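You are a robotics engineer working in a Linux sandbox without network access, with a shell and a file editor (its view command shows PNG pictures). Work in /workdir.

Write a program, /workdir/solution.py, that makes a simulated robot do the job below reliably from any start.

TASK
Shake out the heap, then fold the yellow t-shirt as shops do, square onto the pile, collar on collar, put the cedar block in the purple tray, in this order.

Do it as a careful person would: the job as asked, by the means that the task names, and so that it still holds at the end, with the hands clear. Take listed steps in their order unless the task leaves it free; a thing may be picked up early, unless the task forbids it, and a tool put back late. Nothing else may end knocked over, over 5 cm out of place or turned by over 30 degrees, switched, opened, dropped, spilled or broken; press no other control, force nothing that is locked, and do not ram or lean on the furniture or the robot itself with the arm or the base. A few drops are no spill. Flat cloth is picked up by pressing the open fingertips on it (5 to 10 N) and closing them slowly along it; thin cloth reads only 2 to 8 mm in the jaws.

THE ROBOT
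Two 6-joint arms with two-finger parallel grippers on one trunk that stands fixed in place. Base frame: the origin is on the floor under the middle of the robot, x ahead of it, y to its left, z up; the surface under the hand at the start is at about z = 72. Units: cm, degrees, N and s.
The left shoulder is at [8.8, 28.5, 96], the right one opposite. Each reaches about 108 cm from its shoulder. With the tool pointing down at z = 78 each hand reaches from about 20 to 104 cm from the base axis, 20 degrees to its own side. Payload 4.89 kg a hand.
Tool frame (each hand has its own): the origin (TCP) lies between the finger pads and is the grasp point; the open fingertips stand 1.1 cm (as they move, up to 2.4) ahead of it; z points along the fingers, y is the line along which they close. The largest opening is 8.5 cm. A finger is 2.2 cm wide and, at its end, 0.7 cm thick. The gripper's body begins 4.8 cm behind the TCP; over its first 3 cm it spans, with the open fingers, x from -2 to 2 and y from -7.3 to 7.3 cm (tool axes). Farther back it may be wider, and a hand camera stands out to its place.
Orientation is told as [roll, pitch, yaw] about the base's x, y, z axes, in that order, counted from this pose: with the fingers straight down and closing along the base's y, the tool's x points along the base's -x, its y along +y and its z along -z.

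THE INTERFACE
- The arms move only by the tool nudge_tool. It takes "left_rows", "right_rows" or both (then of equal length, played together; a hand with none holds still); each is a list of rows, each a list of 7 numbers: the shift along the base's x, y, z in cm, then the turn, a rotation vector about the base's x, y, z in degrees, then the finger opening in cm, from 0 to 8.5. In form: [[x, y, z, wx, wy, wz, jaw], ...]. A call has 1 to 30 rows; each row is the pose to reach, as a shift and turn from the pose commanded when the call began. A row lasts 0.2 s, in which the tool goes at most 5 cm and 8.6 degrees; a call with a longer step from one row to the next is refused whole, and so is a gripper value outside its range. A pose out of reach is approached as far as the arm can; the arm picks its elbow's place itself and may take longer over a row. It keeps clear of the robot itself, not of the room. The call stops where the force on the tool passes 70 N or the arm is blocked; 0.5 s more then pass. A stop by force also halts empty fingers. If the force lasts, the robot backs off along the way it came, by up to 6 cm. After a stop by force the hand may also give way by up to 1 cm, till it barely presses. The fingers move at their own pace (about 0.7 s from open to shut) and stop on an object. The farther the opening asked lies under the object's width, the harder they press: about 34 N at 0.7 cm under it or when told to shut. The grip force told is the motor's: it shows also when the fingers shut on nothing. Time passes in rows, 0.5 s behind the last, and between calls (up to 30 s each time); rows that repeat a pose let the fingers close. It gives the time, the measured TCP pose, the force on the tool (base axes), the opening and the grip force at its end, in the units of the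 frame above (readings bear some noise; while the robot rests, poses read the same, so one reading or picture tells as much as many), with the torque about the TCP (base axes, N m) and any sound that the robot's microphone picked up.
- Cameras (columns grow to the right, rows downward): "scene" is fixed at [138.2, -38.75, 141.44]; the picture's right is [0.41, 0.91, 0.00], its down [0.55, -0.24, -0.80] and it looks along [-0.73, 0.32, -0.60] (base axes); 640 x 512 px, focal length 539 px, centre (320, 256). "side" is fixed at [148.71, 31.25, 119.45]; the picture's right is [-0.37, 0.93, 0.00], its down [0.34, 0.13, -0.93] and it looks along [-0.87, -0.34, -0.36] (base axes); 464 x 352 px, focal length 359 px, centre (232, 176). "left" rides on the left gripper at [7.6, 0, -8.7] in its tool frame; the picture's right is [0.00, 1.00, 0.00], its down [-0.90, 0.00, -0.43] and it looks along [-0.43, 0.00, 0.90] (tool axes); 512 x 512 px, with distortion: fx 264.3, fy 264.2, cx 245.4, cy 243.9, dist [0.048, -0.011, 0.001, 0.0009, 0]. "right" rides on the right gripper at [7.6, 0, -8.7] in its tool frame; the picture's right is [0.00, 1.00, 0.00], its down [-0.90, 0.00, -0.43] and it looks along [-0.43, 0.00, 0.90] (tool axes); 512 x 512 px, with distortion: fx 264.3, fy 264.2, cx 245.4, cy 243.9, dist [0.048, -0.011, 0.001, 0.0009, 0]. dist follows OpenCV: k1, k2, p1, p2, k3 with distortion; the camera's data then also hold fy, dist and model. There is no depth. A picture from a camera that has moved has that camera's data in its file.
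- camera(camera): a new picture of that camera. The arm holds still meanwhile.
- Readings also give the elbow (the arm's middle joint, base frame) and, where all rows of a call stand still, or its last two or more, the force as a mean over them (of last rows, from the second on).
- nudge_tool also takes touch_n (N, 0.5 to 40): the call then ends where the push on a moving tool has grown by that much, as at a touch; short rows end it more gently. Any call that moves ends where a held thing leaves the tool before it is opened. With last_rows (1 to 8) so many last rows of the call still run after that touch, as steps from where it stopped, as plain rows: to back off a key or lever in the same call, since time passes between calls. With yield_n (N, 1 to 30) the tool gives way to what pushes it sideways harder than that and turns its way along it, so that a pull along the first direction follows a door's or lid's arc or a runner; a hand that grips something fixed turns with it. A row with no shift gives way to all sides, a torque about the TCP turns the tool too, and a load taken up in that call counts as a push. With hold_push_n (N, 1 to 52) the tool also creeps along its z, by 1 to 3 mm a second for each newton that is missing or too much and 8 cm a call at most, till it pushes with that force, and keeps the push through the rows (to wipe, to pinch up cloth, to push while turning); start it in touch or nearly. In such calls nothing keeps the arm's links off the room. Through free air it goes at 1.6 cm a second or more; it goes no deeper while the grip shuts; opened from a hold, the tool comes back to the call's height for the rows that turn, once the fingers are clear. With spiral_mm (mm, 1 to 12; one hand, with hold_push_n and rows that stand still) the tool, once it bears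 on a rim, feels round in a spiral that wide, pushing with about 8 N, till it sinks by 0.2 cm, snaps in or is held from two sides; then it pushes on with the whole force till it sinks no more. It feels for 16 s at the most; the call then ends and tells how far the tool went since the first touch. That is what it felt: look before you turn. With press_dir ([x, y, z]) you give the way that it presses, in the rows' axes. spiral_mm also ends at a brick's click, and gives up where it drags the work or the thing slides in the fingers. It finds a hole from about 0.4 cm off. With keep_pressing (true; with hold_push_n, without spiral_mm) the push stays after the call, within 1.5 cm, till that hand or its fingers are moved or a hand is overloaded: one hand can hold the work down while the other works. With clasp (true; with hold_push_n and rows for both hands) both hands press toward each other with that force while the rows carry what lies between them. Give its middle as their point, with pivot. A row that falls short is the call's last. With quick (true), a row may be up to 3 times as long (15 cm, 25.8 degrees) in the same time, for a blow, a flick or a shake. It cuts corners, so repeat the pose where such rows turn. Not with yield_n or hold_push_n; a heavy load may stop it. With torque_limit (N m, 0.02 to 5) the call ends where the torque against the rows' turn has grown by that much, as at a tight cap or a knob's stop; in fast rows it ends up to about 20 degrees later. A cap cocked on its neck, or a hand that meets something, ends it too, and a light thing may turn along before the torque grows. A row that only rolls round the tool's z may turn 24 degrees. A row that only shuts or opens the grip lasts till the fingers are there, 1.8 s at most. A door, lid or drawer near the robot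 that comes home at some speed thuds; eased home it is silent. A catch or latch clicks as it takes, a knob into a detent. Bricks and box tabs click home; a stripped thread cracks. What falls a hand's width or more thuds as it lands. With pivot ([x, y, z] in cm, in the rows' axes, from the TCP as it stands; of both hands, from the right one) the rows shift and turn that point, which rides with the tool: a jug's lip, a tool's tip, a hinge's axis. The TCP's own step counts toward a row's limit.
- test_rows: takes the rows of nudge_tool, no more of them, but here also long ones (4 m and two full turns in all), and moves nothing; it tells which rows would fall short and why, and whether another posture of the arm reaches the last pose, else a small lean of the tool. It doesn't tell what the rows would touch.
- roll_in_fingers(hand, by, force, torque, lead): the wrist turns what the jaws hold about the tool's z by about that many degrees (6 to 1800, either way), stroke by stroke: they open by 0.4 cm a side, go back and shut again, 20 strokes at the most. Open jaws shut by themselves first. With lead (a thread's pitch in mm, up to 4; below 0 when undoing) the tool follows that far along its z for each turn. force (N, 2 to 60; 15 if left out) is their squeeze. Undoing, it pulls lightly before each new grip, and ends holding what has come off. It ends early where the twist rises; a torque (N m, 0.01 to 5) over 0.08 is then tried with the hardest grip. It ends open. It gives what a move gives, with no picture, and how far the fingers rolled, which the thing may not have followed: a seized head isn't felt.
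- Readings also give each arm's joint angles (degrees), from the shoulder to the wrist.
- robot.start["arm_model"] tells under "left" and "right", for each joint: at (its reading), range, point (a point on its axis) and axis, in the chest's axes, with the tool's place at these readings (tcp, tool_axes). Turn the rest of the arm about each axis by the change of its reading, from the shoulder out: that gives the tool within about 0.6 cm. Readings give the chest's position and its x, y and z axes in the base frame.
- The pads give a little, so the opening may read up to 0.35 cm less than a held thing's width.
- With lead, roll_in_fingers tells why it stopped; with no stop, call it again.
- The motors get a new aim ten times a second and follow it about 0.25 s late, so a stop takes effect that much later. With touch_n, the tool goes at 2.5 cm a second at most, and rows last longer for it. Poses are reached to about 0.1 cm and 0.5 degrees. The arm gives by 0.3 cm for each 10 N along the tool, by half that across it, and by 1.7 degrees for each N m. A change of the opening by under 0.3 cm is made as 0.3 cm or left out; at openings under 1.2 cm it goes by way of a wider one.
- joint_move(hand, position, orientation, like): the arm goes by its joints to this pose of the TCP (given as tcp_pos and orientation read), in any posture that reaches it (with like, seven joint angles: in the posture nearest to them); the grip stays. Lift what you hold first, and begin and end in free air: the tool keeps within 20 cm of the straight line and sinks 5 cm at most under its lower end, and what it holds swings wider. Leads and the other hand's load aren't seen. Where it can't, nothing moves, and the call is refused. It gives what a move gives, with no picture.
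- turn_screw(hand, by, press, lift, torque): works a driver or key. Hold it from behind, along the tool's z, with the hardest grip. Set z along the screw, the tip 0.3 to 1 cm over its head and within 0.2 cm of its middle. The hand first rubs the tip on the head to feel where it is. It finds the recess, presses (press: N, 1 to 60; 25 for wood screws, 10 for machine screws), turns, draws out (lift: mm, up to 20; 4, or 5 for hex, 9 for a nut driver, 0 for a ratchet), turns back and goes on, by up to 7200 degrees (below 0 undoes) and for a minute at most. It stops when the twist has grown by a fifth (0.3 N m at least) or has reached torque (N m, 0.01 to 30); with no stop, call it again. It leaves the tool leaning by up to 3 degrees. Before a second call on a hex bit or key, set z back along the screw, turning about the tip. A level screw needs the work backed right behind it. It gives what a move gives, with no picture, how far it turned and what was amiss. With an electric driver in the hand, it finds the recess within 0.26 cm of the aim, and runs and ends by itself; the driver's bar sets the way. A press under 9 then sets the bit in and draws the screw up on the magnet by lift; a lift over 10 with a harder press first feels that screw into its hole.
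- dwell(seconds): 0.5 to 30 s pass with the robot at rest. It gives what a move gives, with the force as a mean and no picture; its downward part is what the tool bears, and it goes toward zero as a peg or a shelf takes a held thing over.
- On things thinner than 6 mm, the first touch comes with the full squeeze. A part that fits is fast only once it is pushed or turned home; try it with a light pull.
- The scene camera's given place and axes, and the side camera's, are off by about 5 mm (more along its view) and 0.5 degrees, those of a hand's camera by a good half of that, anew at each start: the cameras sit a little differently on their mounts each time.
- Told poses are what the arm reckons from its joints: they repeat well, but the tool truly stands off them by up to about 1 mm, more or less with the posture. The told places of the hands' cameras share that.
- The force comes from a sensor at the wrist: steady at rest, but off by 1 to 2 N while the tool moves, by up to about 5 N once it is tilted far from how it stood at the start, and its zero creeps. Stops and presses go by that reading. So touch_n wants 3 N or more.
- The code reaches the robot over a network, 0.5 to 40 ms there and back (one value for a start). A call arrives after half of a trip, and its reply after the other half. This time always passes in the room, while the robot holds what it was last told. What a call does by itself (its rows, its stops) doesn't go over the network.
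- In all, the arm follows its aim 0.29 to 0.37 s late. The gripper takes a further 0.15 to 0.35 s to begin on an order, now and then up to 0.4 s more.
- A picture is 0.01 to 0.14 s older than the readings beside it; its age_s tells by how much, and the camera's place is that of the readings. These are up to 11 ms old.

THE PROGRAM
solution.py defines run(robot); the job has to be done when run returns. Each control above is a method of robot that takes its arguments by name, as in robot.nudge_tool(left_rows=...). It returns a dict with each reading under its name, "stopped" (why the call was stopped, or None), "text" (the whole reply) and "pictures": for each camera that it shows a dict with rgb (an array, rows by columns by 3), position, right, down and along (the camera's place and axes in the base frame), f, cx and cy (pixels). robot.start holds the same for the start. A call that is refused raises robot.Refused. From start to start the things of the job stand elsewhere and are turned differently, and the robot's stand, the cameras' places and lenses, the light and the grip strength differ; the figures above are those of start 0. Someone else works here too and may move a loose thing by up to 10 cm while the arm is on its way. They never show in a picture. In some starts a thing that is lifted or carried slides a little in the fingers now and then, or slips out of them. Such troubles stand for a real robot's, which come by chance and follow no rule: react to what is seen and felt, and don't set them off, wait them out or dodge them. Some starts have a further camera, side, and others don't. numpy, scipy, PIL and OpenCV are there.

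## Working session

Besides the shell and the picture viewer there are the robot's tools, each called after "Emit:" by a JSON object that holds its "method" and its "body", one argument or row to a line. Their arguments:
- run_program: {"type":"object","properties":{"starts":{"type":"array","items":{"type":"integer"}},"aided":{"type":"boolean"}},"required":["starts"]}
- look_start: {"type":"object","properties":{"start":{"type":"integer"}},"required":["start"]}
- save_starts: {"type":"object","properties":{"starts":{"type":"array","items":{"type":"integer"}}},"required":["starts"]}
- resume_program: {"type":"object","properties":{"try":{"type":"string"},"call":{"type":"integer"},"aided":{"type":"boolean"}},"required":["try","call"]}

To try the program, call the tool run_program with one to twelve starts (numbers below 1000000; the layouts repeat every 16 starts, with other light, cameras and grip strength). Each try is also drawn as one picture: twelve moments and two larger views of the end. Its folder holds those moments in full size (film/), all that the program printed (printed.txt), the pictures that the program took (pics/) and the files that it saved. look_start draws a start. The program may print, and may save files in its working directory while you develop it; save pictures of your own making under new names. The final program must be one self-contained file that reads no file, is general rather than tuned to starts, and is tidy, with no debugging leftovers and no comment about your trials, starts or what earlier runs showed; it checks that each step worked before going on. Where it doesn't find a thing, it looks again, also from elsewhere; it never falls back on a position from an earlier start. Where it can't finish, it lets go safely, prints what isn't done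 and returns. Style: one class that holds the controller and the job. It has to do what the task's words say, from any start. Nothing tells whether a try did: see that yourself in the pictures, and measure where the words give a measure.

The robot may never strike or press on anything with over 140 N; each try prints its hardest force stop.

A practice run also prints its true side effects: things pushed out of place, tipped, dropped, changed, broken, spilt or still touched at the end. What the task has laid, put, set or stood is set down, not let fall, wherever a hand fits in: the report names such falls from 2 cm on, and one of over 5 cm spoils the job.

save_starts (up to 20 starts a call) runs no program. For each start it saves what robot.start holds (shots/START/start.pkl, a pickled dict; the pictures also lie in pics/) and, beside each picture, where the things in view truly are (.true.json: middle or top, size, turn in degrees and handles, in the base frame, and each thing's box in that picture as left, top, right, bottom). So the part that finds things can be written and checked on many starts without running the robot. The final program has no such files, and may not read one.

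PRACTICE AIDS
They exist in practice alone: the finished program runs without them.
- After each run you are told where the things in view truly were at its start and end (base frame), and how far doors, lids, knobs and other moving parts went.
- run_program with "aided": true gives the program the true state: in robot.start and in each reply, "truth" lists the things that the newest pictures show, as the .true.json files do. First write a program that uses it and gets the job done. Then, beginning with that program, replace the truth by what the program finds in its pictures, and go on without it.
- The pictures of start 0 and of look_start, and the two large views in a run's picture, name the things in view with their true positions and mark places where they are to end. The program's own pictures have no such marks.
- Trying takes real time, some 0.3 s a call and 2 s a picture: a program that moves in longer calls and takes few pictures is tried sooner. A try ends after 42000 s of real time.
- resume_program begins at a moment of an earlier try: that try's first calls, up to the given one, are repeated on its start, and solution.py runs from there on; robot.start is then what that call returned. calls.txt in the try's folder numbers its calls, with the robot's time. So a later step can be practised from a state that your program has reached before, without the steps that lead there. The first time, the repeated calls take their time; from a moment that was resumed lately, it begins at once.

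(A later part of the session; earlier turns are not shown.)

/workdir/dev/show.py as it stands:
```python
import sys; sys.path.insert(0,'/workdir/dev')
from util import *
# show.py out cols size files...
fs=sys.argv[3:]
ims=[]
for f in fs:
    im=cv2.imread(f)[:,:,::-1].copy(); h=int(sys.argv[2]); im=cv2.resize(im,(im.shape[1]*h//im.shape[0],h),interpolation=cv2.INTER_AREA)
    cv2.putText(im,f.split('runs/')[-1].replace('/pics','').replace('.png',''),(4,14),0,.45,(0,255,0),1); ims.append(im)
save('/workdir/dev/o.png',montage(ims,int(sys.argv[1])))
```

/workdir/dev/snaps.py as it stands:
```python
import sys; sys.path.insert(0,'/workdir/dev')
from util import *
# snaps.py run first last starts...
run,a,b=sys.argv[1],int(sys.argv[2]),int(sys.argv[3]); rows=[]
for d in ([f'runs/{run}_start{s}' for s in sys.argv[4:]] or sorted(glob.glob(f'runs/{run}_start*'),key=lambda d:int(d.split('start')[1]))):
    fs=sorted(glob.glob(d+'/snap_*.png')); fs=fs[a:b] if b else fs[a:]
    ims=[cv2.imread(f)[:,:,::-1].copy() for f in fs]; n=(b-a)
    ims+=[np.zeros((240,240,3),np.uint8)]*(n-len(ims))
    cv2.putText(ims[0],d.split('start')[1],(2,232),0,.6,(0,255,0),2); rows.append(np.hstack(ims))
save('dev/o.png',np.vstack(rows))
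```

```bash
cd /workdir && cat dev/e5.py dev/e6.py dev/e7.py dev/e8.py; sed -n 1,260p dev/core.py
```

```text
def arc(p,q,h,z0,z1,R0=None,R1=None,n=8):
    out=[]
    for i in range(1,n+1):
        a=np.pi*i/n; f=(1-np.cos(a))/2
        R=None if R0 is None else Rot.from_rotvec((R1*R0.inv()).as_rotvec()*i/n)*R0
        out.append(((*(np.array(p)+f*(np.array(q)-p)),z0+f*(z1-z0)+h*np.sin(a)),R))
    return out
def run(robot):
    b=B(robot); D=ori(0,0,0)
    for sg,far,near,ch,cs in ((1,'left','right',.65,-.4),(-1,'right','left',.65,-.4)):
        p=(85.5,ch+sg*14.5); q=(54,cs+sg*16.5)
        b.go(**{far:((80,sg*20,92),D,4),near:((52,-sg*5,92),D,4)},step=4.9)
        b.pinch(**{far:(p,0),near:(q,0,.15)})
        p2=(85.5,ch+sg*(18-14.5)); q2=(54,cs+sg*(18-16.5))
        T=ori(sg*-30,0,0)
        b.go(**{far:arc(p,p2,4,74.7,75.2,D,T),near:arc(q,q2,6,74.7,75.6,D,T)},step=3); b.show('folded')
        b.pic('side')
        P,Q=b.pos(far),b.pos(near)
        b.go(**{far:[(P+(0,-sg*.3,.3),None,3),(P+(0,-sg*.6,.6),None,3),(P+(0,-sg*1,8),)],near:[(Q+(0,-sg*.3,.3),None,3),(Q+(0,-sg*.6,.6),None,3),(Q+(0,-sg*1,8),)]},n=2)
        b.go(**{far:((55,sg*40,100),D),near:((64,0,105),ori(0,15,0),8.5)},step=4.9); b.show('off')
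        b.pic(near); b.pic('side'); b.tr()
def edge(P,x,sg,half=1.0):
    q=P[np.abs(P[:,0]-x)<half,1]; return sg*np.percentile(sg*q,99.5)
def run(robot):
    b=Core(robot); D=attitude(); Y=np.array([0,1.]); X=np.array([1.,0])
    P=b.outline(b.picture('right'))
    def look(hand):
        b.move({hand:Pose((63,SIDE[hand]*3,108),attitude(0,(12,0)),8.5),OTHER[hand]:Pose((55,-SIDE[hand]*32,95),D,4)})
        P=b.outline(b.picture(hand)); b.picture('side')
        log('x',P[:,0].min(),P[:,0].max(),'edges',np.array([[edge(P,x,1),edge(P,x,-1)] for x in np.linspace(P[:,0].min()+4,P[:,0].max()-2,6)]))
        return P
    for sg,far,near in ((1,'left','right'),(-1,'right','left')):
        xh=P[:,0].max()-2.6; xs=54.0
        eh=edge(P,xh,sg); es=edge(P,xs,sg); ea=edge(P,66,sg); ea=ea+(ea-eh)*(66-xs)/(xh-66)
        fh=eh-sg*6.0; fs=ea-sg*6.2
        gh=eh-sg*2.4; gs=ea-sg*0.5
        log('edges',eh,es,ea)
        b.move({far:Pose((80,sg*20,86),D,4),near:Pose((54,sg*0,88),D,4)})
        b.pinch({far:(np.array([xh,gh]),sg*Y,.2,0),near:(np.array([xs,gs]),sg*Y,.3,0)})
        b.turn_over({far:((xh,2*fh-gh+sg*1.2),-sg*Y),near:((xs,2*fs-gs+sg*1.2),-sg*Y)},{far:2.2,near:3.5},{far:1.0,near:1.2})
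        b.picture('side')
        b.release(HANDS)
        P=look(near)
    x0,x1=P[:,0].min(),P[:,0].max()
    yc=(edge(P,x0+6,1)+edge(P,x0+6,-1))/2; yh=(edge(P,x1-3,1)+edge(P,x1-3,-1))/2
    g=x0+5.5; f=x0+23
    b.move({h:Pose((g,yc+SIDE[h]*12,86),attitude(SIDE[h]*-90),4) for h in HANDS})
    b.pinch({h:(np.array([g,yc+SIDE[h]*7]),-X,.4,SIDE[h]*-90) for h in HANDS})
    b.picture('side')
    b.turn_over({h:((2*f-g-2,yh+SIDE[h]*7),X) for h in HANDS},{h:11 for h in HANDS},{h:1.6 for h in HANDS},n=12)
    b.picture('side')
    b.release(HANDS)
    P=look('right')
def edge(P,x,sg,half=1.0):
    q=P[np.abs(P[:,0]-x)<half,1]; return sg*np.percentile(sg*q,99.5)
def run(robot):
    b=Core(robot); D=attitude(); Y=np.array([0,1.]); X=np.array([1.,0])
    def look(hand,p=None,hh=1.0):
        b.move({hand:Pose(p or (57,SIDE[hand]*3,100),attitude(0,(12,0)),8.5),OTHER[hand]:Pose((55,-SIDE[hand]*32,95),D,4)})
        P=b.outline(b.picture(hand),hh); b.picture('side')
        log('x',P[:,0].min(),P[:,0].max(),'edges',np.array([[edge(P,x,1),edge(P,x,-1)] for x in np.linspace(P[:,0].min()+4,P[:,0].max()-2,6)]))
        return P
    P=b.outline(b.picture('left'))
    x0,x1=P[:,0].min(),P[:,0].max()-.4
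    yc=(edge(P,x0+6,1)+edge(P,x0+6,-1))/2; yh=(edge(P,x1-3,1)+edge(P,x1-3,-1))/2
    g=x1-2.4; land=x0+3.6+2.4
    b.move({h:Pose((g-4,yh+SIDE[h]*12,84),attitude(SIDE[h]*-90),4) for h in HANDS})
    b.pinch({h:(np.array([g,yh+SIDE[h]*8]),X,.4,SIDE[h]*-90) for h in HANDS})
    b.picture('side')
    b.turn_over({h:((land,yc+SIDE[h]*8),-X) for h in HANDS},{h:10 for h in HANDS},{h:1.8 for h in HANDS},n=12,lean=5)
    b.picture('side')
    b.release(HANDS)
    P=look('right')
    x0,x1=P[:,0].min(),P[:,0].max()
    yc=(edge(P,x1-3,1)+edge(P,x1-3,-1))/2
    b.move({'right':Pose((x1,yc,84),attitude(90),5)})
    b.pinch({'right':(np.array([x1-3.0,yc]),X,.5,90)},jaw=5)
    b.picture('side')
    p=b.aim['right']
    b.move({'right':[p.but(shift=(-3,0,8)),p.but(shift=(-14,0,22)),p.but(shift=(-16,0,32))]},step=3); b.show('up')
    b.picture('side'); b.picture('scene')
    p=b.aim['right']
    b.move({'right':[p.but(tip=(52,-40.3,104),rot=attitude(0)),p.but(tip=(52,-40.3,104),rot=attitude(-90))]},step=3); b.show('over')
    b.picture('side'); b.picture('scene')
    p=b.aim['right']
    b.move({'right':[p.but(tip=(54,-40.3,98)),p.but(tip=(66,-40.3,88)),p.but(tip=(73,-40.3,81)),p.but(tip=(76,-40.3,78.5),rot=attitude(-90,(10,0)))]},step=2.5); b.show('laid')
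    b.picture('side'); b.picture('scene')
    b.release(['right'],3.5)
    P=look('right',(62,-40,102),6.0); b.picture('scene')
def edge(P,x,sg,half=1.0):
    q=P[np.abs(P[:,0]-x)<half,1]; return sg*np.percentile(sg*q,99.5)
def run(robot):
    b=Core(robot); D=attitude(); Y=np.array([0,1.]); X=np.array([1.,0])
    def look(hand,p=None,hh=1.0):
        b.move({hand:Pose(p or (57,SIDE[hand]*3,100),attitude(0,(12,0)),8.5),OTHER[hand]:Pose((55,-SIDE[hand]*20,95),D,4)})
        P=b.outline(b.picture(hand),hh); b.picture('side')
        log('x',P[:,0].min(),P[:,0].max(),'edges',np.array([[edge(P,x,1),edge(P,x,-1)] for x in np.linspace(P[:,0].min()+4,P[:,0].max()-2,6)]))
        return P
    P=b.outline(b.picture('right'),1.0)
    x0,x1=P[:,0].min(),P[:,0].max()
    yc=(edge(P,x1-3,1)+edge(P,x1-3,-1))/2
    yaw={h:SIDE[h]*-90 for h in HANDS}; half=8.0
    b.move({h:Pose((x1,yc+SIDE[h]*12,84),attitude(yaw[h]),4.5) for h in HANDS})
    b.pinch({h:(np.array([x1-2.6,yc+SIDE[h]*half]),X,.5,yaw[h]) for h in HANDS},jaw=4.5)
    b.picture('side')
    def both(pts,step=3):
        ways={h:[b.reaching(h,np.array([x,y+SIDE[h]*half,z]),yaw[h],0,(l,0)) for x,y,z,l in pts] for h in HANDS}
        log('spare',np.array([b.spare('left',p) for p in ways['left']]),'clear',np.array([b.clearance(*q) for q in zip(ways['left'],ways['right'])]))
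        b.move(ways,step=step)
    both([(x1-4,yc,79,0),(x1-12,yc,92,0),(x1-16,yc,101,0)]); b.show('up')
    b.picture('side'); b.picture('scene')
    both([(65,-20,101,-10),(73,-33,101,-10),(79,-40.3,101,-10)]); b.show('over')
    b.picture('side'); b.picture('scene')
    both([(79,-40.3,97,-10),(74,-40.3,92,-15),(66,-40.3,85,-20),(61,-40.3,80.5,-30),(58.3,-40.3,78,-35)],2); b.show('laid')
    b.picture('side'); b.picture('scene')
    b.release(HANDS,3)
    P=look('right',(62,-40,102),6.0); b.picture('scene')
import time
import cv2
import numpy as np
from scipy import ndimage
from scipy.spatial.transform import Rotation

HANDS = ("left", "right")
SIDE = {"left": 1.0, "right": -1.0}
OTHER = {"left": "right", "right": "left"}
TABLE = 72.0
UP = np.array([0.0, 0.0, 1.0])
TOOL_DOWN = np.diag([-1.0, 1.0, -1.0])
CELL = 0.2
MAP_X = np.arange(10.0, 135.0, CELL)
MAP_Y = np.arange(-90.0, 100.0, CELL)
T0 = time.time()


def log(*a):
    with open('log.txt', 'a') as f:
        print(f'[{time.time()-T0:5.0f}]', *[np.round(x, 1).tolist() if isinstance(x, np.ndarray) else round(float(x), 2) if isinstance(x, (float, np.floating)) else x for x in a], file=f)


def unit(v):
    v = np.asarray(v, float)
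    return v / (np.linalg.norm(v) + 1e-9)


def across(v):
    return np.array([-v[1], v[0]])


def heading(v):
    return float(np.degrees(np.arctan2(v[1], v[0])))


def wrap(angle, period=360.0):
    return (angle + period / 2) % period - period / 2


def at(xy, height):
    """The point that high over the table."""
    return np.array([xy[0], xy[1], TABLE + height])


def attitude(yaw=0.0, lean=(0.0, 0.0)):
    """Fingers down, turned by yaw; then the wrist leans along the level vector lean (degrees)."""
    return Rotation.from_rotvec([-lean[1], lean[0], 0.0], degrees=True) * Rotation.from_euler("z", yaw, degrees=True)


def finger_length(jaw):
    """How far the fingertips stand ahead of the TCP."""
    return np.sqrt(5.7 ** 2 - (max(jaw, 1.0) / 2 - 0.5) ** 2) - 3.2


class Pose:
    """A hand's pose, told by the point between its fingertips."""

    def __init__(self, tip, rot, jaw):
        self.tip, self.rot, self.jaw = np.asarray(tip, float), rot, float(jaw)

    @classmethod
    def from_tcp(cls, tcp, rot, jaw):
        return cls(np.asarray(tcp, float) - rot.apply(UP) * finger_length(jaw), rot, jaw)

    @property
    def tcp(self):
        return self.tip + self.rot.apply(UP) * finger_length(self.jaw)

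    def but(self, tip=None, rot=None, jaw=None, shift=(0.0, 0.0, 0.0)):
        return Pose((self.tip if tip is None else np.asarray(tip, float)) + shift,
                    self.rot if rot is None else rot, self.jaw if jaw is None else jaw)

    def toward(self, other, f):
        turn = Rotation.from_rotvec(f * (other.rot * self.rot.inv()).as_rotvec())
        return Pose(self.tip + f * (other.tip - self.tip), turn * self.rot, self.jaw + f * (other.jaw - self.jaw))


class Core:
    def __init__(self, robot):
        self.robot = robot
        self.state = robot.start
        self.aim = {}
        for hand in HANDS:
            jaw = 0.0 if self.state[hand + "_gripper_force"] > 5 else min(self.state[hand + "_grip_width"], 8.5)
            self.aim[hand] = self.measured(hand, jaw)

    def measured(self, hand, jaw):
        rot = Rotation.from_euler("xyz", self.state[hand + "_orientation"], degrees=True)
        return Pose.from_tcp(self.state[hand + "_tcp_pos"], rot, jaw)

    def force(self, hand):
        return np.array(self.state[hand + "_contact_force"], float)

    def width(self, hand):
        return self.state[hand + "_grip_width"]

    def show(self, tag):
        log(tag, 't', self.state['clock'], *[x for h in HANDS for x in ('|', self.measured(h, self.aim[h].jaw).tip, 'F', self.force(h), 'w', self.width(h))])

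    def play(self, paths, **options):
        """Plays one pose a row. Tells whether the hands got to the end."""
        count = max(len(path) for path in paths.values())
        for first in range(0, count, 30):
            rows, ends = {}, {}
            for hand, path in paths.items():
                part = (path + [path[-1]] * (count - len(path)))[first:first + 30]
                origin = self.aim[hand]
                rows[hand + "_rows"] = [
                    [*map(float, p.tcp - origin.tcp), *map(float, (p.rot * origin.rot.inv()).as_rotvec(degrees=True)), p.jaw]
                    for p in part]
                ends[hand] = part[-1]
            self.state = self.robot.nudge_tool(**rows, **options)
            odd = [l for l in self.state['text'].split('\n') if not l.startswith(('clock', 'left_', 'right_', 'chest', 'left joints', 'right joints'))]
            if odd: log('    !', ' / '.join(odd)[:200])
            arrived = not self.state["stopped"]
            for hand, end in ends.items():
                now = self.measured(hand, end.jaw)
                if np.linalg.norm(now.tcp - end.tcp) > 1.5 or (now.rot * end.rot.inv()).magnitude() > 0.08:
                    arrived = False
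            for hand, end in ends.items():
                self.aim[hand] = end if arrived else self.measured(hand, end.jaw)
            if not arrived:
                return False
        return True

    def rows(self, ways, step=4.8, turn=8.3, least=1):
        """Cuts the hands' ways (lists of poses, passed together) into rows."""
        now = {hand: self.aim[hand] for hand in ways}
        ways = {hand: way if isinstance(way, list) else [way] for hand, way in ways.items()}
        paths = {hand: [] for hand in ways}
        for k in range(max(len(way) for way in ways.values())):
            goal = {hand: way[min(k, len(way) - 1)] for hand, way in ways.items()}
            count = least
            for hand in ways:
                angle = (goal[hand].rot * now[hand].rot.inv()).magnitude()
                length = np.linalg.norm(goal[hand].tcp - now[hand].tcp) + 0.5 * angle
                count = max(count, int(np.ceil(max(length / step, np.degrees(angle) / turn))))
            for hand in ways:
                paths[hand] += [now[hand].toward(goal[hand], (i + 1) / count) for i in range(count)]
            now = goal
        return paths

    def move(self, ways, step=4.8, turn=8.3, least=1, **options):
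        return self.play(self.rows(ways, step, turn, least), **options)

    @staticmethod
    def arm(hand, pose):
        """The arm's links as (from, to, radius), and how much reach is left."""
        base = np.array([6.0, 42.0 * SIDE[hand], 96.0])
        axes = pose.rot.as_matrix() @ TOOL_DOWN
        tool = axes[:, 2]
        wrist = pose.tcp - 24.2 * tool
        flat = (wrist - base)[:2]
        angle = np.arctan2(flat[1], flat[0]) + SIDE[hand] * np.arcsin(min(1.0, 13.4 / np.linalg.norm(flat)))
        ahead = np.array([np.cos(angle), np.sin(angle), 0.0])
        left = np.cross(UP, ahead)
        inward = -SIDE[hand] * left
        link = unit(np.cross(tool, left))
        knuckle = wrist - 10.0 * link
        span = knuckle - 13.4 * inward - base
        length = np.linalg.norm(span)
        along = np.clip((length ** 2 + 42.5 ** 2 - 39.2 ** 2) / (2 * length), -42.5, 42.5)
        elbow = base + unit(span) * along + np.cross(unit(span), left) * np.sqrt(42.5 ** 2 - along ** 2)
        palm = pose.tcp - 7.5 * tool
        spread = axes[:, 1] * (1.5 + 0.42 * pose.jaw)
        lens = pose.tcp + 7.6 * axes[:, 0] - 10.0 * tool
        links = [(base + 13.8 * inward, elbow + 13.8 * inward, 6.0), (elbow, base + span, 5.0),
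                 (base + span, knuckle + inward, 5.0), (knuckle - link, wrist + link, 5.0),
                 (wrist - tool, palm - 3 * tool, 4.8), (palm - spread, palm + spread, 2.6), (lens, lens - 2 * tool, 3.2),
                 (palm, pose.tip - 1.5 * tool, 1.5 + 0.4 * pose.jaw)]
        return links, min(81.6 - length, length - 22.0)

    def spare(self, hand, pose):
        return self.arm(hand, pose)[1]

    def reaching(self, hand, tip, yaw, jaw, lean=(0.0, 0.0), margin=0.6):
        """The pose at tip that leans toward the shoulder no more than its reach needs."""
        home = unit(np.array([6.0, 42.0 * SIDE[hand]]) - tip[:2])
        poses = []
        for extra in np.arange(0.0, 76.0, 2.5):
            share = max(0.0, 1 - extra / 60.0)
            poses.append(Pose(tip, attitude(yaw, np.asarray(lean) * share + home * extra), jaw))
            if self.spare(hand, poses[-1]) >= margin:
                return poses[-1]
        return max(poses, key=lambda pose: self.spare(hand, pose))

    def clearance(self, left, right):
        """The least gap between the two arms."""
        f = np.linspace(0, 1, 12)[:, None]
        balls = []
        for hand, pose in zip(HANDS, (left, right)):
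            links = self.arm(hand, pose)[0]
            balls.append((np.vstack([a + f * (b - a) for a, b, _ in links]), np.repeat([r for *_, r in links], len(f))))
        (p, r), (q, s) = balls
        return float((np.linalg.norm(p[:, None] - q[None], axis=2) - r[:, None] - s[None]).min())

    def picture(self, camera):
        return self.robot.camera(camera=camera)["pictures"][camera]

    @staticmethod
    def project(picture, points):
        rays = points - picture["position"]
        depth = np.maximum(rays @ picture["along"], 1e-3)
        x, y = np.clip(rays @ picture["right"] / depth, -1.5, 1.5), np.clip(rays @ picture["down"] / depth, -1.5, 1.5)
        k1, k2, p1, p2, k3 = picture.get("dist", np.zeros(5))
        r2 = x * x + y * y
        gain = 1 + r2 * (k1 + r2 * (k2 + r2 * k3))
        x, y = x * gain + 2 * p1 * x * y + p2 * (r2 + 2 * x * x), y * gain + p1 * (r2 + 2 * y * y) + 2 * p2 * x * y
        return x * picture["f"] + picture["cx"], y * picture.get("fy", picture["f"]) + picture["cy"]

    def top_view(self, picture, height):
        x, y = np.meshgrid(MAP_X, MAP_Y, indexing="ij")
        u, v = self.project(picture, np.stack([x, y, np.full_like(x, TABLE + height)], -1))
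        return cv2.remap(picture["rgb"], u.astype(np.float32), v.astype(np.float32), cv2.INTER_LINEAR).astype(np.float32)

    def outline(self, picture, height=0.4):
        rgb = self.top_view(picture, height)
        r, g, b = rgb[..., 0] + 1, rgb[..., 1], rgb[..., 2]
        mask = (b / r < 0.48) & (g / r > 0.62) & (r > 60)
        labels, n = ndimage.label(ndimage.binary_opening(mask, iterations=2))
        mask = ndimage.binary_fill_holes(labels == 1 + np.argmax(np.bincount(labels.ravel())[1:]))
        i, j = np.nonzero(mask)
        return np.stack([MAP_X[i], MAP_Y[j]], 1)

    def pinch(self, grips, jaw=4.0, hover=7.0, press=7.0, still=1.0):
        """grips: hand -> (spot of the inner finger, outward direction, thickness, yaw)"""
        down = {}
        for hand, (spot, out, thick, yaw) in grips.items():
            down[hand] = Pose(at(spot + out * jaw / 2, thick - 0.3), attitude(yaw, out * np.degrees(thick * 0.7 / jaw)), jaw)
        self.move({h: [p.but(shift=UP * hover), p.but(shift=UP * 0.9), p, p] for h, p in down.items()}); self.show('down')
        paths = {}
        for hand, pose in down.items():
            out = np.append(grips[hand][1], 0.0)
            pose = pose.but(shift=UP * np.clip((self.force(hand)[2] - press) / 33.0, -0.3, 0.5))
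            wiggle = np.append(across(out), 0.0) * 0.15
            paths[hand] = [pose.but(shift=wiggle)]
            for i, opening in enumerate(np.append(np.linspace(jaw, 0, 6)[1:], [0, 0, 0])):
                closed = jaw - np.append([jaw, jaw], np.append(np.linspace(jaw, 0, 6)[1:], [0, 0, 0]))[i + 1]
                paths[hand].append(pose.but(jaw=opening, shift=-out * still * min(closed, jaw - 0.5) / 2 + wiggle * (i % 2)))
        self.play(paths); self.show('pinched')

    def turn_over(self, goals, arc, end_height, lean=35.0, n=8):
        ways = {}
        for hand, (goal, inward) in goals.items():
            start = self.aim[hand]
            end = Pose(at(goal, end_height[hand]), attitude(0, inward * lean) * start.rot, 0.0)
            ways[hand] = []
            for i in range(1, n + 1):
                a = np.pi * i / n
                f = (1 - np.cos(a)) / 2
                ways[hand].append(Pose(start.tip + f * (end.tip - start.tip) + UP * arc[hand] * np.sin(a), start.toward(end, i / n).rot, 0.0))
        self.move(ways, step=3.0); self.show('folded')

    def release(self, hands, jaw=2.5):
        ways = {}
        for hand in hands:
            p = self.aim[hand]; back = p.rot.apply(UP)
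            ways[hand] = [p.but(jaw=jaw, shift=UP * 0.2), p.but(jaw=jaw, shift=UP * 0.4), p.but(jaw=jaw, shift=UP * 0.6), p.but(jaw=jaw, shift=UP * 0.8), p.but(jaw=jaw, shift=UP * .8 + back * 2), p.but(jaw=jaw, shift=UP * 3 + back * 6)]
        self.move(ways)
```

```bash
cd /workdir && python dev/snaps.py 011 0 7 && head -70 runs/011_start0/log.txt | cut -c1-260
```

```text
[    7   3.6] chart [68.3, -41.3, 0.0] [84.0, -40.4] [81.4, 28.9]
[   11   6.3] pile [67.2, -40.8, -178.3] 22.0 18.0
[   11   6.3] places [62.0, 0.0] [58.0, 0.0] wanted [-1.0, -0.0]
[   14   8.0] snap 1 [60.2, 37.3] 290
[   53  13.7]   down | [ 52.6 29.6 72.2 -57.5 -4.4 -2.8] F [0.1, 1.5, 4.8] w 4.0 j -57 -57 | [ 35. -45. 102. 0.1 -0.1 -0.1] F [0.3, 0.1, 0.3] w 4.0 j -34 33
[  119  16.1]   pinched | [ 54.1 30.4 72.1 -57.6 -4.5 -2.8] F [-0.9, 1.5, 6.3] w 0.24 j -58 -58 | [ 35. -45. 102. 0.1 -0.1 -0.1] F [0.5, 0.1, -0.1] w 4.0 j -34 33
[  274  25.6] snap 2 [62.5, 7.2] 613
[  274  25.6] hems [(np.float32(2.34), array([  68.9,   10.3, -177.9])), (np.float32(2.58), array([55.4, -4.1, 27.4]))]
[  274  25.6] plans [4.9, 4.9]
[  294  29.7]   down | [ 67.5 25.6 72.1 -24.3 1.2 2.6] F [-1.0, 0.5, 6.5] w 4.04 j -23 -23 | [ 62.4 -16.4 72.1 -8.1 -0.7 -2.8] F [-0.4, -0.1, 6.3] w 4.04 j 19 -19
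[  353  32.1]   pinched | [ 66.8 24. 72.1 -24.6 1.1 2.6] F [1.7, 0.4, 4.9] w 0.29 j -22 -21 | [ 62.9 -14.7 72.1 -8.5 -0.7 -2.6] F [-1.1, -1.3, 7.9] w 0.29 j 21 -21
[  435  36.4]   lifted | [ 52.6 19. 118.9 -18.7 -0. -0.1] F [0.8, -0.1, 0.4] w 0.29 j -7 -7 | [ 52.6 -18.9 119. -2.7 -0.2 -0.1] F [-0.6, -0.7, 0.1] w 0.29 j 14 -14
[  483  39.9]   taut | [ 52.6 23.9 118.9 -18.8 -0.1 0.1] F [-0.3, -2.4, 0.5] w 0.29 j -13 -13 | [ 52.5 -23.8 119. -2.3 -0.1 -0.3] F [-0.1, 3.2, -0.3] w 0.29 j 8 -8
[  530  43.4]   shaken | [ 52.6 23.4 119. -18.7 -0.1 0. ] F [0.2, -1.4, -0.3] w 0.29 j -12 -13 | [ 52.6 -23.4 119. -2.3 -0.1 -0.2] F [0.2, 1.1, 0.1] w 0.29 j 8 -9
[  592  47.8]   laid | [ 78. 23.6 73. -18.8 -0.1 0. ] F [-0.2, -1.6, 0.9] w 0.29 j -15 -15 | [ 78. -23.6 73.2 -2.7 0. 0.3] F [-0.1, 2.0, 0.6] w 0.29 j 7 -6
[  625  53.8] snap 3 [66.5, -2.5] 1096
[  625  53.8] hems [(np.float32(2.05), array([ 66.2, -21.4,  79.4])), (np.float32(2.36), array([ 65.3,  17.2, -74.1])), (np.float32(0.67), array([50.5, -2.8,  1. ]))]
[  625  53.8] flat [49.7, -3.4, 1.1] 4.77 11.88
[  625  53.8] plans [-26.6, 4.1, -27.6, -27.6, 4.1, -28.8, -28.8, 4.1, -25.3, 4.1, -10.5, -10.5, -67.9, -67.9, -10.4, -67.8, -10.4, -67.8, -10.4, -65.7, -10.4, -65.7, -10.5, -10.5, -70.0, -70.0]
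[  636  60.1]   down | [ 50.9 12.2 72. -137.9 -1.8 1.9] F [0.1, 1.7, 7.0] w 4.0 j -119 -119 | [ 51.5 -17.9 72. -44.3 -1.7 -1.8] F [-0.2, -0.5, 2.8] w 4.0 j 56 -57
[  645  61.1]   down | [ 50.9 12.2 72. -137.9 -1.7 1.9] F [-0.2, 1.1, 7.2] w 4.0 j -119 -119 | [ 51.5 -17.9 72. -44.3 -1.8 -1.9] F [-1.1, -0.8, 5.7] w 4.0 j 56 -57
[  671  63.5]   pinched | [ 52. 10.9 72.1 -137.8 -1.7 1.9] F [-0.2, 1.6, 6.0] w 0.24 j -118 -118 | [ 52.8 -16.7 72. -44.2 -1.9 -1.9] F [-2.0, -1.0, 8.9] w 0.29 j 57 -57
[  719  68.2]   lifted | [ 44.7 -11.1 119. -49.8 0.2 -0.1] F [-0.3, 1.2, 0.0] w 0.29 j -8 -8 | [ 71.1 -11.3 119. 43.6 0. 0.3] F [-0.2, -0.1, 0.1] w 0.29 j -29 29
[  739  70.0]   taut | [ 42.8 -11.1 119. -49.9 0.1 -0. ] F [2.4, 1.0, 0.0] w 0.29 j -7 -7 | [ 73.1 -11.3 119.1 43.9 0.1 0.4] F [-1.4, -0.2, -0.4] w 0.29 j -30 30
[  777  73.4]   shaken | [ 43.4 -11.1 119. -49.8 -0. -0.1] F [0.6, 0.7, 0.1] w 0.29 j -7 -7 | [ 72.6 -11.3 119. 43.8 -0.2 0.4] F [-0.4, -0.2, -0.2] w 0.29 j -30 30
[  838  78.5]   laid | [ 43.1 19.4 73. -49.3 0.1 0.1] F [1.2, -0.8, 0.5] w 0.29 j -36 -36 | [72.8 19.4 73. 43.7 -0.3 -0.1] F [-1.1, -0.7, 0.0] w 0.29 j -10 10
[  864  85.5] snap 4 [58.1, 1.5] 1265
[  864  85.5] hems [(np.float32(2.82), array([ 66.8, -11.5, 122.5])), (np.float32(0.41), array([ 57.5,  20.6, -89.5])), (np.float32(2.08), array([39.9,  5.6, -7.1]))]
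[  864  85.5] flat [57.1, 23.1, -87.5] 1.72 2.56
[  864  85.5] plans [5.0, 5.0, 5.0, 5.0]
[  887  90.5]   down | [ 72.4 20. 72.2 -50.2 1.9 1.7] F [0.8, 0.1, 7.6] w 4.04 j -44 -44 | [42.5 19.8 72.1 48. -2.4 1.5] F [-0.9, -0.7, 6.6] w 4.0 j 2 -1
[  945  92.9]   pinched | [ 71.1 19. 72.3 -50.2 1.5 1.8] F [2.7, 0.0, 8.9] w 0.43 j -43 -43 | [43.8 18.6 72.2 48.3 -2.3 1.5] F [-1.1, 1.2, 6.6] w 0.4 j 0 0
[ 1049  97.8]   lifted | [ 71.2 -11. 119.1 -51.3 -12.1 9.4] F [0.3, 0.7, 0.6] w 0.43 j -22 -22 | [ 44.9 -11.1 119. 47.1 -0.1 -0.2] F [0.7, -0.1, -0.5] w 0.4 j -24 24
[ 1089  99.7]   taut | [ 73.3 -11.1 119.1 -51.3 -13.9 11.4] F [-0.7, 1.0, 0.5] w 0.43 j -23 -23 | [ 42.7 -11.1 119. 47.1 -0.2 -0.2] F [2.5, -0.1, -0.8] w 0.4 j -23 23
[ 1151 104.3]   shaken | [ 72.8 -11.2 119.1 -51.4 -14.5 11.3] F [-0.1, 1.3, -0.4] w 0.43 j -22 -22 | [ 43.1 -11.1 119. 47.1 -0.1 -0.2] F [1.1, -0.1, 0.0] w 0.4 j -24 24
[ 1227 109.5]   laid | [ 72.9 19.3 73. -51.8 -0.6 0.1] F [-0.8, 0.0, 0.4] w 0.43 j -44 -44 | [43. 19.2 73.1 47.1 0. 0. ] F [1.7, -0.8, 0.5] w 0.4 j 1 -1
[ 1262 119.6] snap 5 [57.1, 1.4] 1319
[ 1262 119.6] hems [(np.float32(0.67), array([ 57.3,  20.6, -90.5])), (np.float32(1.92), array([ 38.3,   5.6, -13. ]))]
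[ 1262 119.6] flat [57.0, 21.4, -90.0] 3.22 2.33
[ 1262 119.6] plans [5.0, 5.0, 5.0, 5.0]
[ 1278 125.5]   down | [ 71.9 19.7 72.2 -50.1 1.4 1.9] F [-0.7, 0.8, 8.8] w 4.04 j -43 -43 | [42.4 19.8 72. 44.5 -1.9 1.8] F [-0.4, -1.0, 6.0] w 4.08 j 5 -5
[ 1315 127.9]   pinched | [ 70.6 18.6 72.3 -50.1 1. 1.8] F [0.8, 0.8, 8.5] w 0.36 j -42 -42 | [43.5 18.6 72.1 44.8 -2.1 1.8] F [-0.7, 1.2, 6.5] w 0.4 j 4 -4
[ 1379 132.8]   lifted | [ 70.9 -11.4 119. -50.2 -11.9 9.2] F [0.2, 0.4, 0.5] w 0.36 j -20 -21 | [ 45. -11.1 119. 44.3 -0.2 0.1] F [-0.4, -0.2, -0.2] w 0.4 j -22 22
[ 1402 134.6]   taut | [ 72.7 -11.3 119. -50.1 -14. 11.1] F [-1.9, 0.4, 0.2] w 0.36 j -21 -21 | [ 43.1 -11.1 119.1 44.3 -0.4 0.1] F [3.4, -0.2, -0.3] w 0.4 j -21 21
[ 1464 139.4]   shaken | [ 72.3 -11.4 119. -50.3 -14.3 11.4] F [0.0, 1.3, 0.5] w 0.36 j -21 -21 | [ 43.5 -11.4 119. 44.3 -0.2 0.1] F [1.4, 0.3, -0.1] w 0.4 j -21 21
[ 1537 144.5]   laid | [ 72.5 19.4 73. -50.5 -0.4 0. ] F [-2.1, 0.7, 0.7] w 0.36 j -43 -42 | [43.4 19.2 73. 44.3 0.1 -0. ] F [1.5, -1.2, 0.5] w 0.4 j 3 -3
[ 1571 150.2] snap 6 [58.0, 1.7] 1317
[ 1571 150.2] hems [(np.float32(3.63), array([ 65.7,  -9.7, 126.9])), (np.float32(0.84), array([ 58. ,  20.5, -90. ]))]
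[ 1571 150.2] flat [57.8, 23.1, -89.8] 2.61 2.21
[ 1571 150.2] front [3.0, 5.599999904632568]
[ 1571 150.2] plans [-21.3, -21.3, 4.2]
[ 1590 155.1]   down | [43.4 19.8 72.1 46.2 -2.4 1.5] F [-0.6, -0.1, 8.4] w 4.12 j 58 58 | [72.4 17. 72.1 42.9 1.9 -2.1] F [-0.7, -1.1, 5.6] w 4.04 j -11 11
[ 1642 157.5]   pinched | [44.6 18.5 72.2 46.2 -2.1 1.1] F [0.6, 1.7, 8.3] w 0.4 j 60 60 | [71.3 18.3 72.2 43. 2. -2. ] F [-0.3, -2.5, 7.3] w 0.32 j -10 10
[ 1740 162.1]   lifted | [ 73.3 12.9 118.9 -43.9 -0.4 0.1] F [-0.1, 0.6, -0.2] w 0.36 j -31 -31 | [ 73.1 -13.1 118.9 -47. -0. -0.4] F [-0.2, -0.3, -0.3] w 0.29 j 60 -60
[ 1772 163.9]   taut | [ 73.3 14.6 118.9 -43.9 -0.5 0.3] F [0.3, -2.3, 0.2] w 0.4 j -32 -32 | [ 73.1 -14.8 118.9 -46.9 -0.1 -0.5] F [-0.1, 2.2, -0.1] w 0.29 j 58 -58
[ 1875 168.5]   shaken | [ 73.3 14.2 119. -44. -0.4 0.1] F [-0.1, -0.6, -0.4] w 0.4 j -32 -32 | [ 73.1 -14.4 119. -46.9 0.1 -0.3] F [-0.3, 1.1, -0.6] w 0.29 j 58 -58
[ 1972 173.5]   laid | [ 42.6 14.5 73.1 -43.7 -0.1 -0.1] F [1.2, -1.3, 1.6] w 0.4 j -24 -24 | [ 42.6 -14.5 73.1 -47.1 -0.1 0.2] F [0.1, 1.9, 1.7] w 0.29 j 67 -67
[ 2016 180.0] snap 7 [58.5, -0.1] 1164
[ 2016 180.0] hems [(np.float32(2.83), array([  71.4,    7.8, -163.1])), (np.float32(1.43), array([42.8, -0.6,  5. ]))]
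[ 2016 180.0] flat [40.8, -0.8, -0.2] 5.38 7.63
[ 2016 180.0] plans [4.1, -31.7, -31.7, -2.2, 4.1, -32.9, -32.9, -3.0, 4.1, 4.1, -10.3, -10.3, -61.4, -61.4, -10.2, -63.6, -10.2, -63.6, -10.2, -61.5, -10.2, -61.5, -10.3, -10.3, -63.5, -63.5]
[ 2057 187.0]   down | [ 42.1 14.4 72.3 -142.1 -2.1 2.7] F [0.2, -1.0, 12.7] w 4.04 j -123 -123 | [ 44.7 -15.4 72.3 -27.7 -1.3 -2.6] F [-0.5, 0.6, 10.8] w 4.08 j 44 -44
[ 2123 189.6]   pinched | [ 43.1 13. 72.4 -142.1 -2.1 2.2] F [1.0, 1.8, 8.4] w 0.36 j -121 -121 | [ 45.5 -14. 72.3 -27.6 -1.2 -2.3] F [-2.6, -1.3, 8.7] w 0.4 j 46 -46
[ 2215 194.8]   lifted | [ 45. -11. 119.1 -57.8 0.2 -0.1] F [0.3, 0.4, -0.1] w 0.32 j -16 -16 | [ 71. -11.3 119. 57. -0. 0.1] F [-0.5, -0.5, 0.2] w 0.4 j -42 43
[ 2248 196.9]   taut | [ 42.4 -11. 119.2 -57.9 -0.1 -0.1] F [3.7, 0.1, 0.5] w 0.32 j -14 -14 | [ 73.4 -11.2 119.1 56.8 -0.1 -0.1] F [-3.3, -0.3, 0.0] w 0.4 j -43 43
[ 2299 200.4]   shaken | [ 42.9 -11. 119.1 -57.8 0.1 -0.1] F [1.5, 0.0, 0.0] w 0.32 j -15 -15 | [ 73. -11.2 119. 57.1 -0.9 -0. ] F [-2.3, -0.6, -0.3] w 0.4 j -43 43
[ 2384 205.5]   laid | [ 42.9 19.4 72.9 -57.4 -0.1 -0.2] F [2.3, 0.3, 0.1] w 0.32 j -44 -44 | [73.3 19.4 73.1 57.5 -0.7 -0. ] F [-2.4, -0.7, 0.9] w 0.4 j -23 23
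[ 2419 215.9] snap 8 [58.4, 2.6] 1260
[ 2419 215.9] hems [(np.float32(1.66), array([  76.2,    5.6, -173.2])), (np.float32(0.57), array([ 59.2,  21.9, -93.5])), (np.float32(1.11), array([ 40.8,   6.6, -10.8]))]
[ 2419 215.9] flat [58.8, 22.0, -92.3] 2.91 4.12
```

View /workdir/dev/o.png

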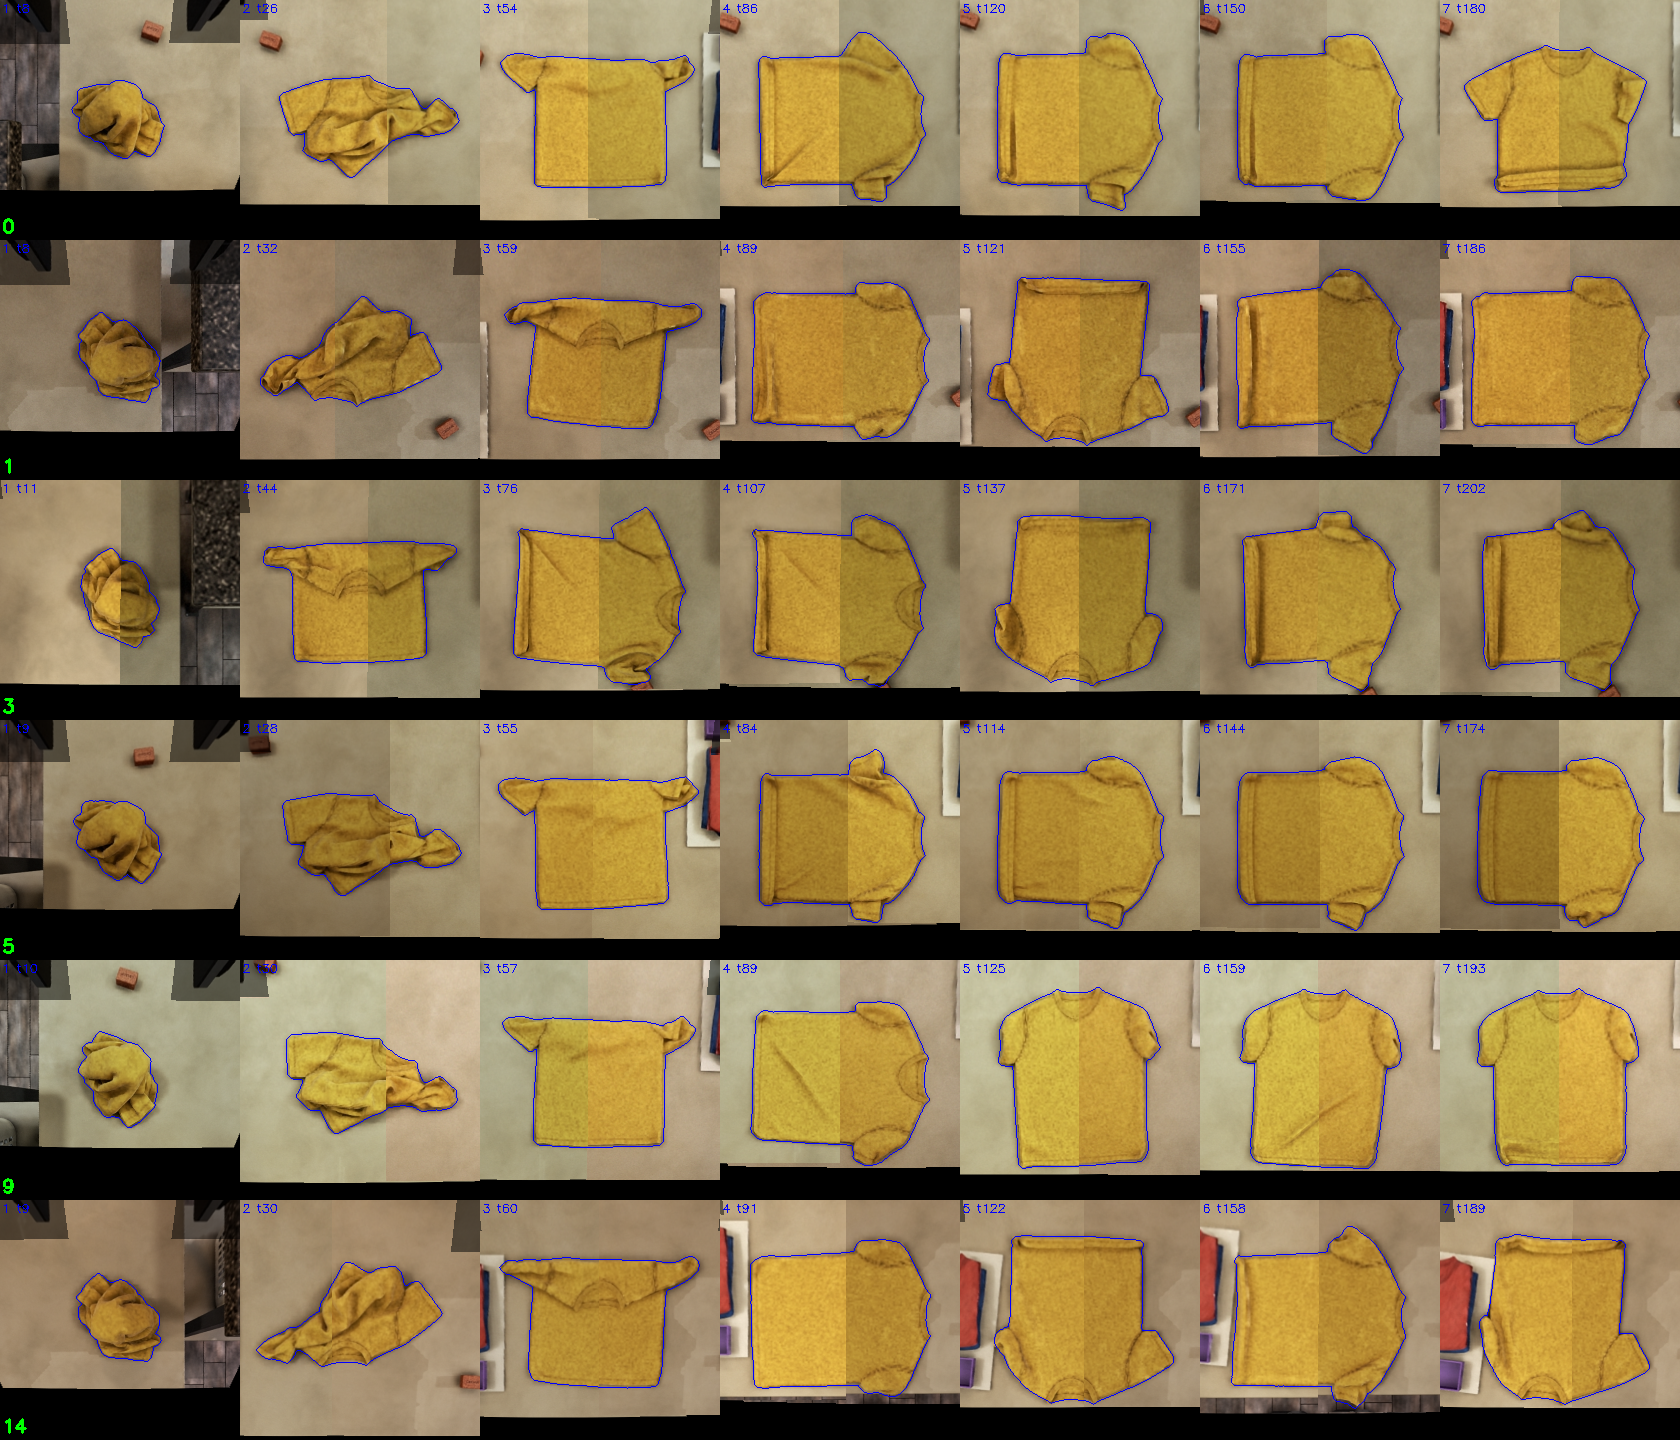

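```bash
cd /workdir && ls runs/007_start0/pics runs/008_start0/pics runs/009_start0/pics runs/009_start0/ runs/009_start0/film; cat runs/009_start0/log.txt | cut -c1-250; cat runs/008_start0/log.txt | cut -c1-250; cat runs/007_start0/log.txt | cut -c1-250
```

```text
runs/007_start0/pics:
039_right.json
039_right.png
040_right.json
040_right.png
046_side.json
046_side.png
050_right.json
050_right.png
051_side.json
051_side.png
058_side.json
058_side.png
062_left.json
062_left.png
063_side.json
063_side.png
068_side.json
068_side.png
070_side.json
070_side.png
074_right.json
074_right.png
075_side.json
075_side.png

runs/008_start0/pics:
064_side.json
064_side.png
065_left.json
065_left.png
070_side.json
070_side.png
072_side.json
072_side.png
076_right.json
076_right.png
077_side.json
077_side.png
082_side.json
082_side.png
085_side.json
085_side.png
086_scene.json
086_scene.png
088_side.json
088_side.png
090_scene.json
090_scene.png
092_side.json
092_side.png
093_scene.json
093_scene.png
096_right.json
096_right.png
097_side.json
097_side.png
098_scene.json
098_scene.png

runs/009_start0/:
calls.txt
film
film.png
log.txt
pics
printed.txt
solution.py

runs/009_start0/film:
00_80s.png
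01_87s.png
02_94s.png
03_94s.png
04_101s.png
05_109s.png
06_109s.png
07_113s.png
08_118s.png
09_118s.png
10_123s.png
11_123s.png

runs/009_start0/pics:
079_side.json
079_side.png
080_right.json
080_right.png
085_side.json
085_side.png
088_side.json
088_side.png
089_scene.json
089_scene.png
091_side.json
091_side.png
092_scene.json
092_scene.png
094_side.json
094_side.png
095_scene.json
095_scene.png
098_right.json
098_right.png
099_side.json
099_side.png
100_scene.json
100_scene.png
[  162] down t 102.5 | [67.7, 7.6, 72.5] F [0.0, 1.5, 7.3] w 4.56 | [67.6, -8.3, 72.5] F [-0.8, -1.1, 5.5] w 4.56
[  204] pinched t 105.0 | [65.8, 7.7, 72.6] F [2.3, -0.4, 9.5] w 0.65 | [65.7, -8.2, 72.5] F [1.5, -1.3, 8.9] w 0.65
[  205] spare [24.7, 27.5, 25.9] clear [5.4, 5.3, 5.2]
[  268] up t 109.1 | [52.0, 7.6, 101.0] F [0.0, 0.1, -0.1] w 0.6 | [51.9, -8.3, 100.9] F [0.0, -0.3, -0.4] w 0.6
[  270] spare [9.6, 0.9, 1.1] clear [5.4, 8.0, 12.5]
[  327] over t 113.4 | [79.0, -32.4, 101.1] F [1.4, 0.9, 0.5] w 0.53 | [79.0, -48.3, 100.9] F [-0.8, 0.7, 0.4] w 0.6
[  330] spare [1.2, 1.3, 1.4, 6.8, 8.9] clear [12.1, 9.0, 4.5, 4.0, 3.6]
[  403] laid t 117.7 | [58.3, -32.4, 78.1] F [2.1, 1.3, 2.1] w 0.53 | [58.2, -48.3, 78.0] F [-0.1, 0.1, 2.2] w 0.53
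[  438] x 56.0 77.6 edges [[-29.8, -50.6], [-30.0, -50.6], [-30.2, -51.2], [-30.2, -51.4], [-30.4, -50.4], [-31.0, -50.0]]
[  219] down t 84.6 | [88.1, 8.9, 72.2] F [-0.1, 0.1, 2.8] w 4.0 | [88.0, -7.1, 72.2] F [0.6, -1.0, 2.0] w 4.04
[  239] pinched t 87.1 | [86.4, 9.0, 72.3] F [1.4, 0.1, 3.2] w 0.32 | [86.3, -7.0, 72.2] F [0.8, -1.1, 5.2] w 0.36
[  274] folded t 91.9 | [51.1, 7.6, 73.8] F [0.3, 0.5, 1.1] w 0.32 | [51.0, -8.4, 73.8] F [0.7, -0.4, 0.7] w 0.36
[  293] x 45.2 68.0 edges [[9.6, -10.8], [9.6, -10.6], [9.8, -10.8], [10.2, -10.8], [10.2, -10.8], [10.2, -10.8]]
[  301] down t 101.4 | [55.1, 32.0, 94.9] F [-0.1, 1.0, 0.5] w 3.92 | [67.5, -0.4, 72.2] F [0.4, -0.7, 1.1] w 5.04
[  323] pinched t 103.8 | [55.1, 32.0, 94.9] F [0.2, 0.9, 0.5] w 3.92 | [65.3, -0.2, 72.3] F [1.7, -1.5, 3.9] w 0.43
[  349] up t 107.1 | [55.1, 32.0, 94.9] F [0.2, 0.9, 0.4] w 3.92 | [49.3, -0.2, 104.0] F [0.2, -0.2, -0.8] w 0.43
[  399] over t 112.8 | [55.1, 32.0, 94.9] F [-0.2, 0.2, -0.1] w 3.92 | [52.0, -40.3, 104.0] F [-0.3, -0.5, -0.8] w 0.4
[  441] laid t 116.8 | [55.1, 32.0, 94.9] F [0.3, 0.0, 0.3] w 3.92 | [76.0, -40.3, 78.5] F [-0.2, -1.1, -0.3] w 0.4
[  462] x 54.2 77.6 edges [[-30.2, -49.1], [-30.4, -50.2], [-31.6, -49.2], [-32.0, -49.2], [-32.6, -48.6], [-34.9, -46.9]]
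[    1] edges 15.8 18.72 15.81
[   10] down t 53.3 | [85.3, 15.4, 72.1] F [-0.3, 0.3, 2.1] w 4.0 | [53.9, 17.4, 72.2] F [-0.1, -0.3, 0.3] w 4.0
[   36] pinched t 55.7 | [85.1, 13.6, 72.1] F [1.4, 0.9, 4.7] w 0.29 | [53.7, 15.7, 72.1] F [1.1, -0.3, 2.2] w 0.36
[   63]     ! left hand out of reach, approached as far as the arm can: row 8 (row 8: joint 3 at its end (1 is at the shoulder); short by 0.5 cm and 2.0 degrees)
[   63] folded t 58.1 | [85.1, 7.6, 73.4] F [-0.2, -0.3, -0.2] w 0.29 | [53.9, 5.2, 73.3] F [-0.3, -0.7, 0.1] w 0.36
[   76]     ! left hand out of reach, approached as far as the arm can: row 5 (row 5: joint 3 at its end (1 is at the shoulder); short by 1.1 cm and 0.0 degrees)
[   85] x 44.8 88.2 edges [[10.0, -14.2], [10.0, -19.1], [10.2, -17.5], [10.4, -15.2], [10.4, -14.6], [10.8, -14.6]]
[   85] edges -14.6 -18.4 -16.21
[  105] down t 69.9 | [54.1, -17.7, 72.2] F [-0.2, -0.2, 3.6] w 3.89 | [85.7, -14.3, 72.1] F [0.3, 0.2, 1.6] w 4.0
[  136] pinched t 72.3 | [54.2, -16.0, 72.2] F [-0.3, -1.2, 5.1] w 0.29 | [85.8, -12.5, 72.0] F [-0.6, -1.3, 4.1] w 0.36
[  195]     ! right hand out of reach, approached as far as the arm can: row 7 (row 7: joint 3 at its end (1 is at the shoulder); short by 0.5 cm and 2.0 degrees)
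[  195] folded t 75.2 | [54.0, -5.9, 74.4] F [1.2, 1.2, 1.3] w 0.29 | [85.6, -6.8, 74.0] F [0.6, 0.1, -0.2] w 0.32
[  213]     ! right hand out of reach, approached as far as the arm can: row 5 (row 5: joint 3 at its end (1 is at the shoulder); short by 1.1 cm and 0.0 degrees)
[  220] x 45.0 88.8 edges [[9.6, -10.2], [9.8, -10.2], [10.2, -10.4], [10.6, -10.6], [10.6, -10.0], [10.8, -9.4]]
[  230] down t 84.5 | [48.5, 6.6, 72.3] F [0.0, 0.8, 1.5] w 4.0 | [48.5, -7.4, 72.3] F [-0.3, 0.0, 1.9] w 4.04
[  261] pinched t 86.9 | [50.3, 6.4, 72.2] F [-1.1, 0.8, 5.0] w 0.48 | [50.3, -7.5, 72.3] F [0.0, 1.6, 6.2] w 0.6
[  317]     ! left hand out of reach, approached as far as the arm can: row 18 (row 18: joint 3 at its end (1 is at the shoulder); short by 0.4 cm and 0.0 degrees) / right hand out of reach, approached as far as th
[  317] folded t 91.3 | [79.6, 7.7, 80.3] F [-0.4, -0.5, -0.5] w 0.43 | [79.3, -6.4, 80.4] F [0.6, -0.3, -1.6] w 0.48
[  334]     ! left hand out of reach, approached as far as the arm can: row 5 (row 5: joint 3 at its end (1 is at the shoulder); short by 1.8 cm and 0.0 degrees) / right hand out of reach, approached as far as the 
[  344] x 66.2 88.8 edges [[10.4, -10.8], [10.4, -10.8], [10.4, -10.6], [10.6, -10.2], [10.6, -9.6], [10.6, -9.6]]
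```

```bash
cd /workdir && python dev/show.py 4 440 runs/007_start0/pics/{040_right,050_right,062_left,074_right}.png runs/008_start0/pics/076_right.png runs/009_start0/pics/{088_side,091_side,094_side,098_right,099_side}.png runs/007_start0/pics/{046_side,075_side}.png
```

```text
(no output)
```

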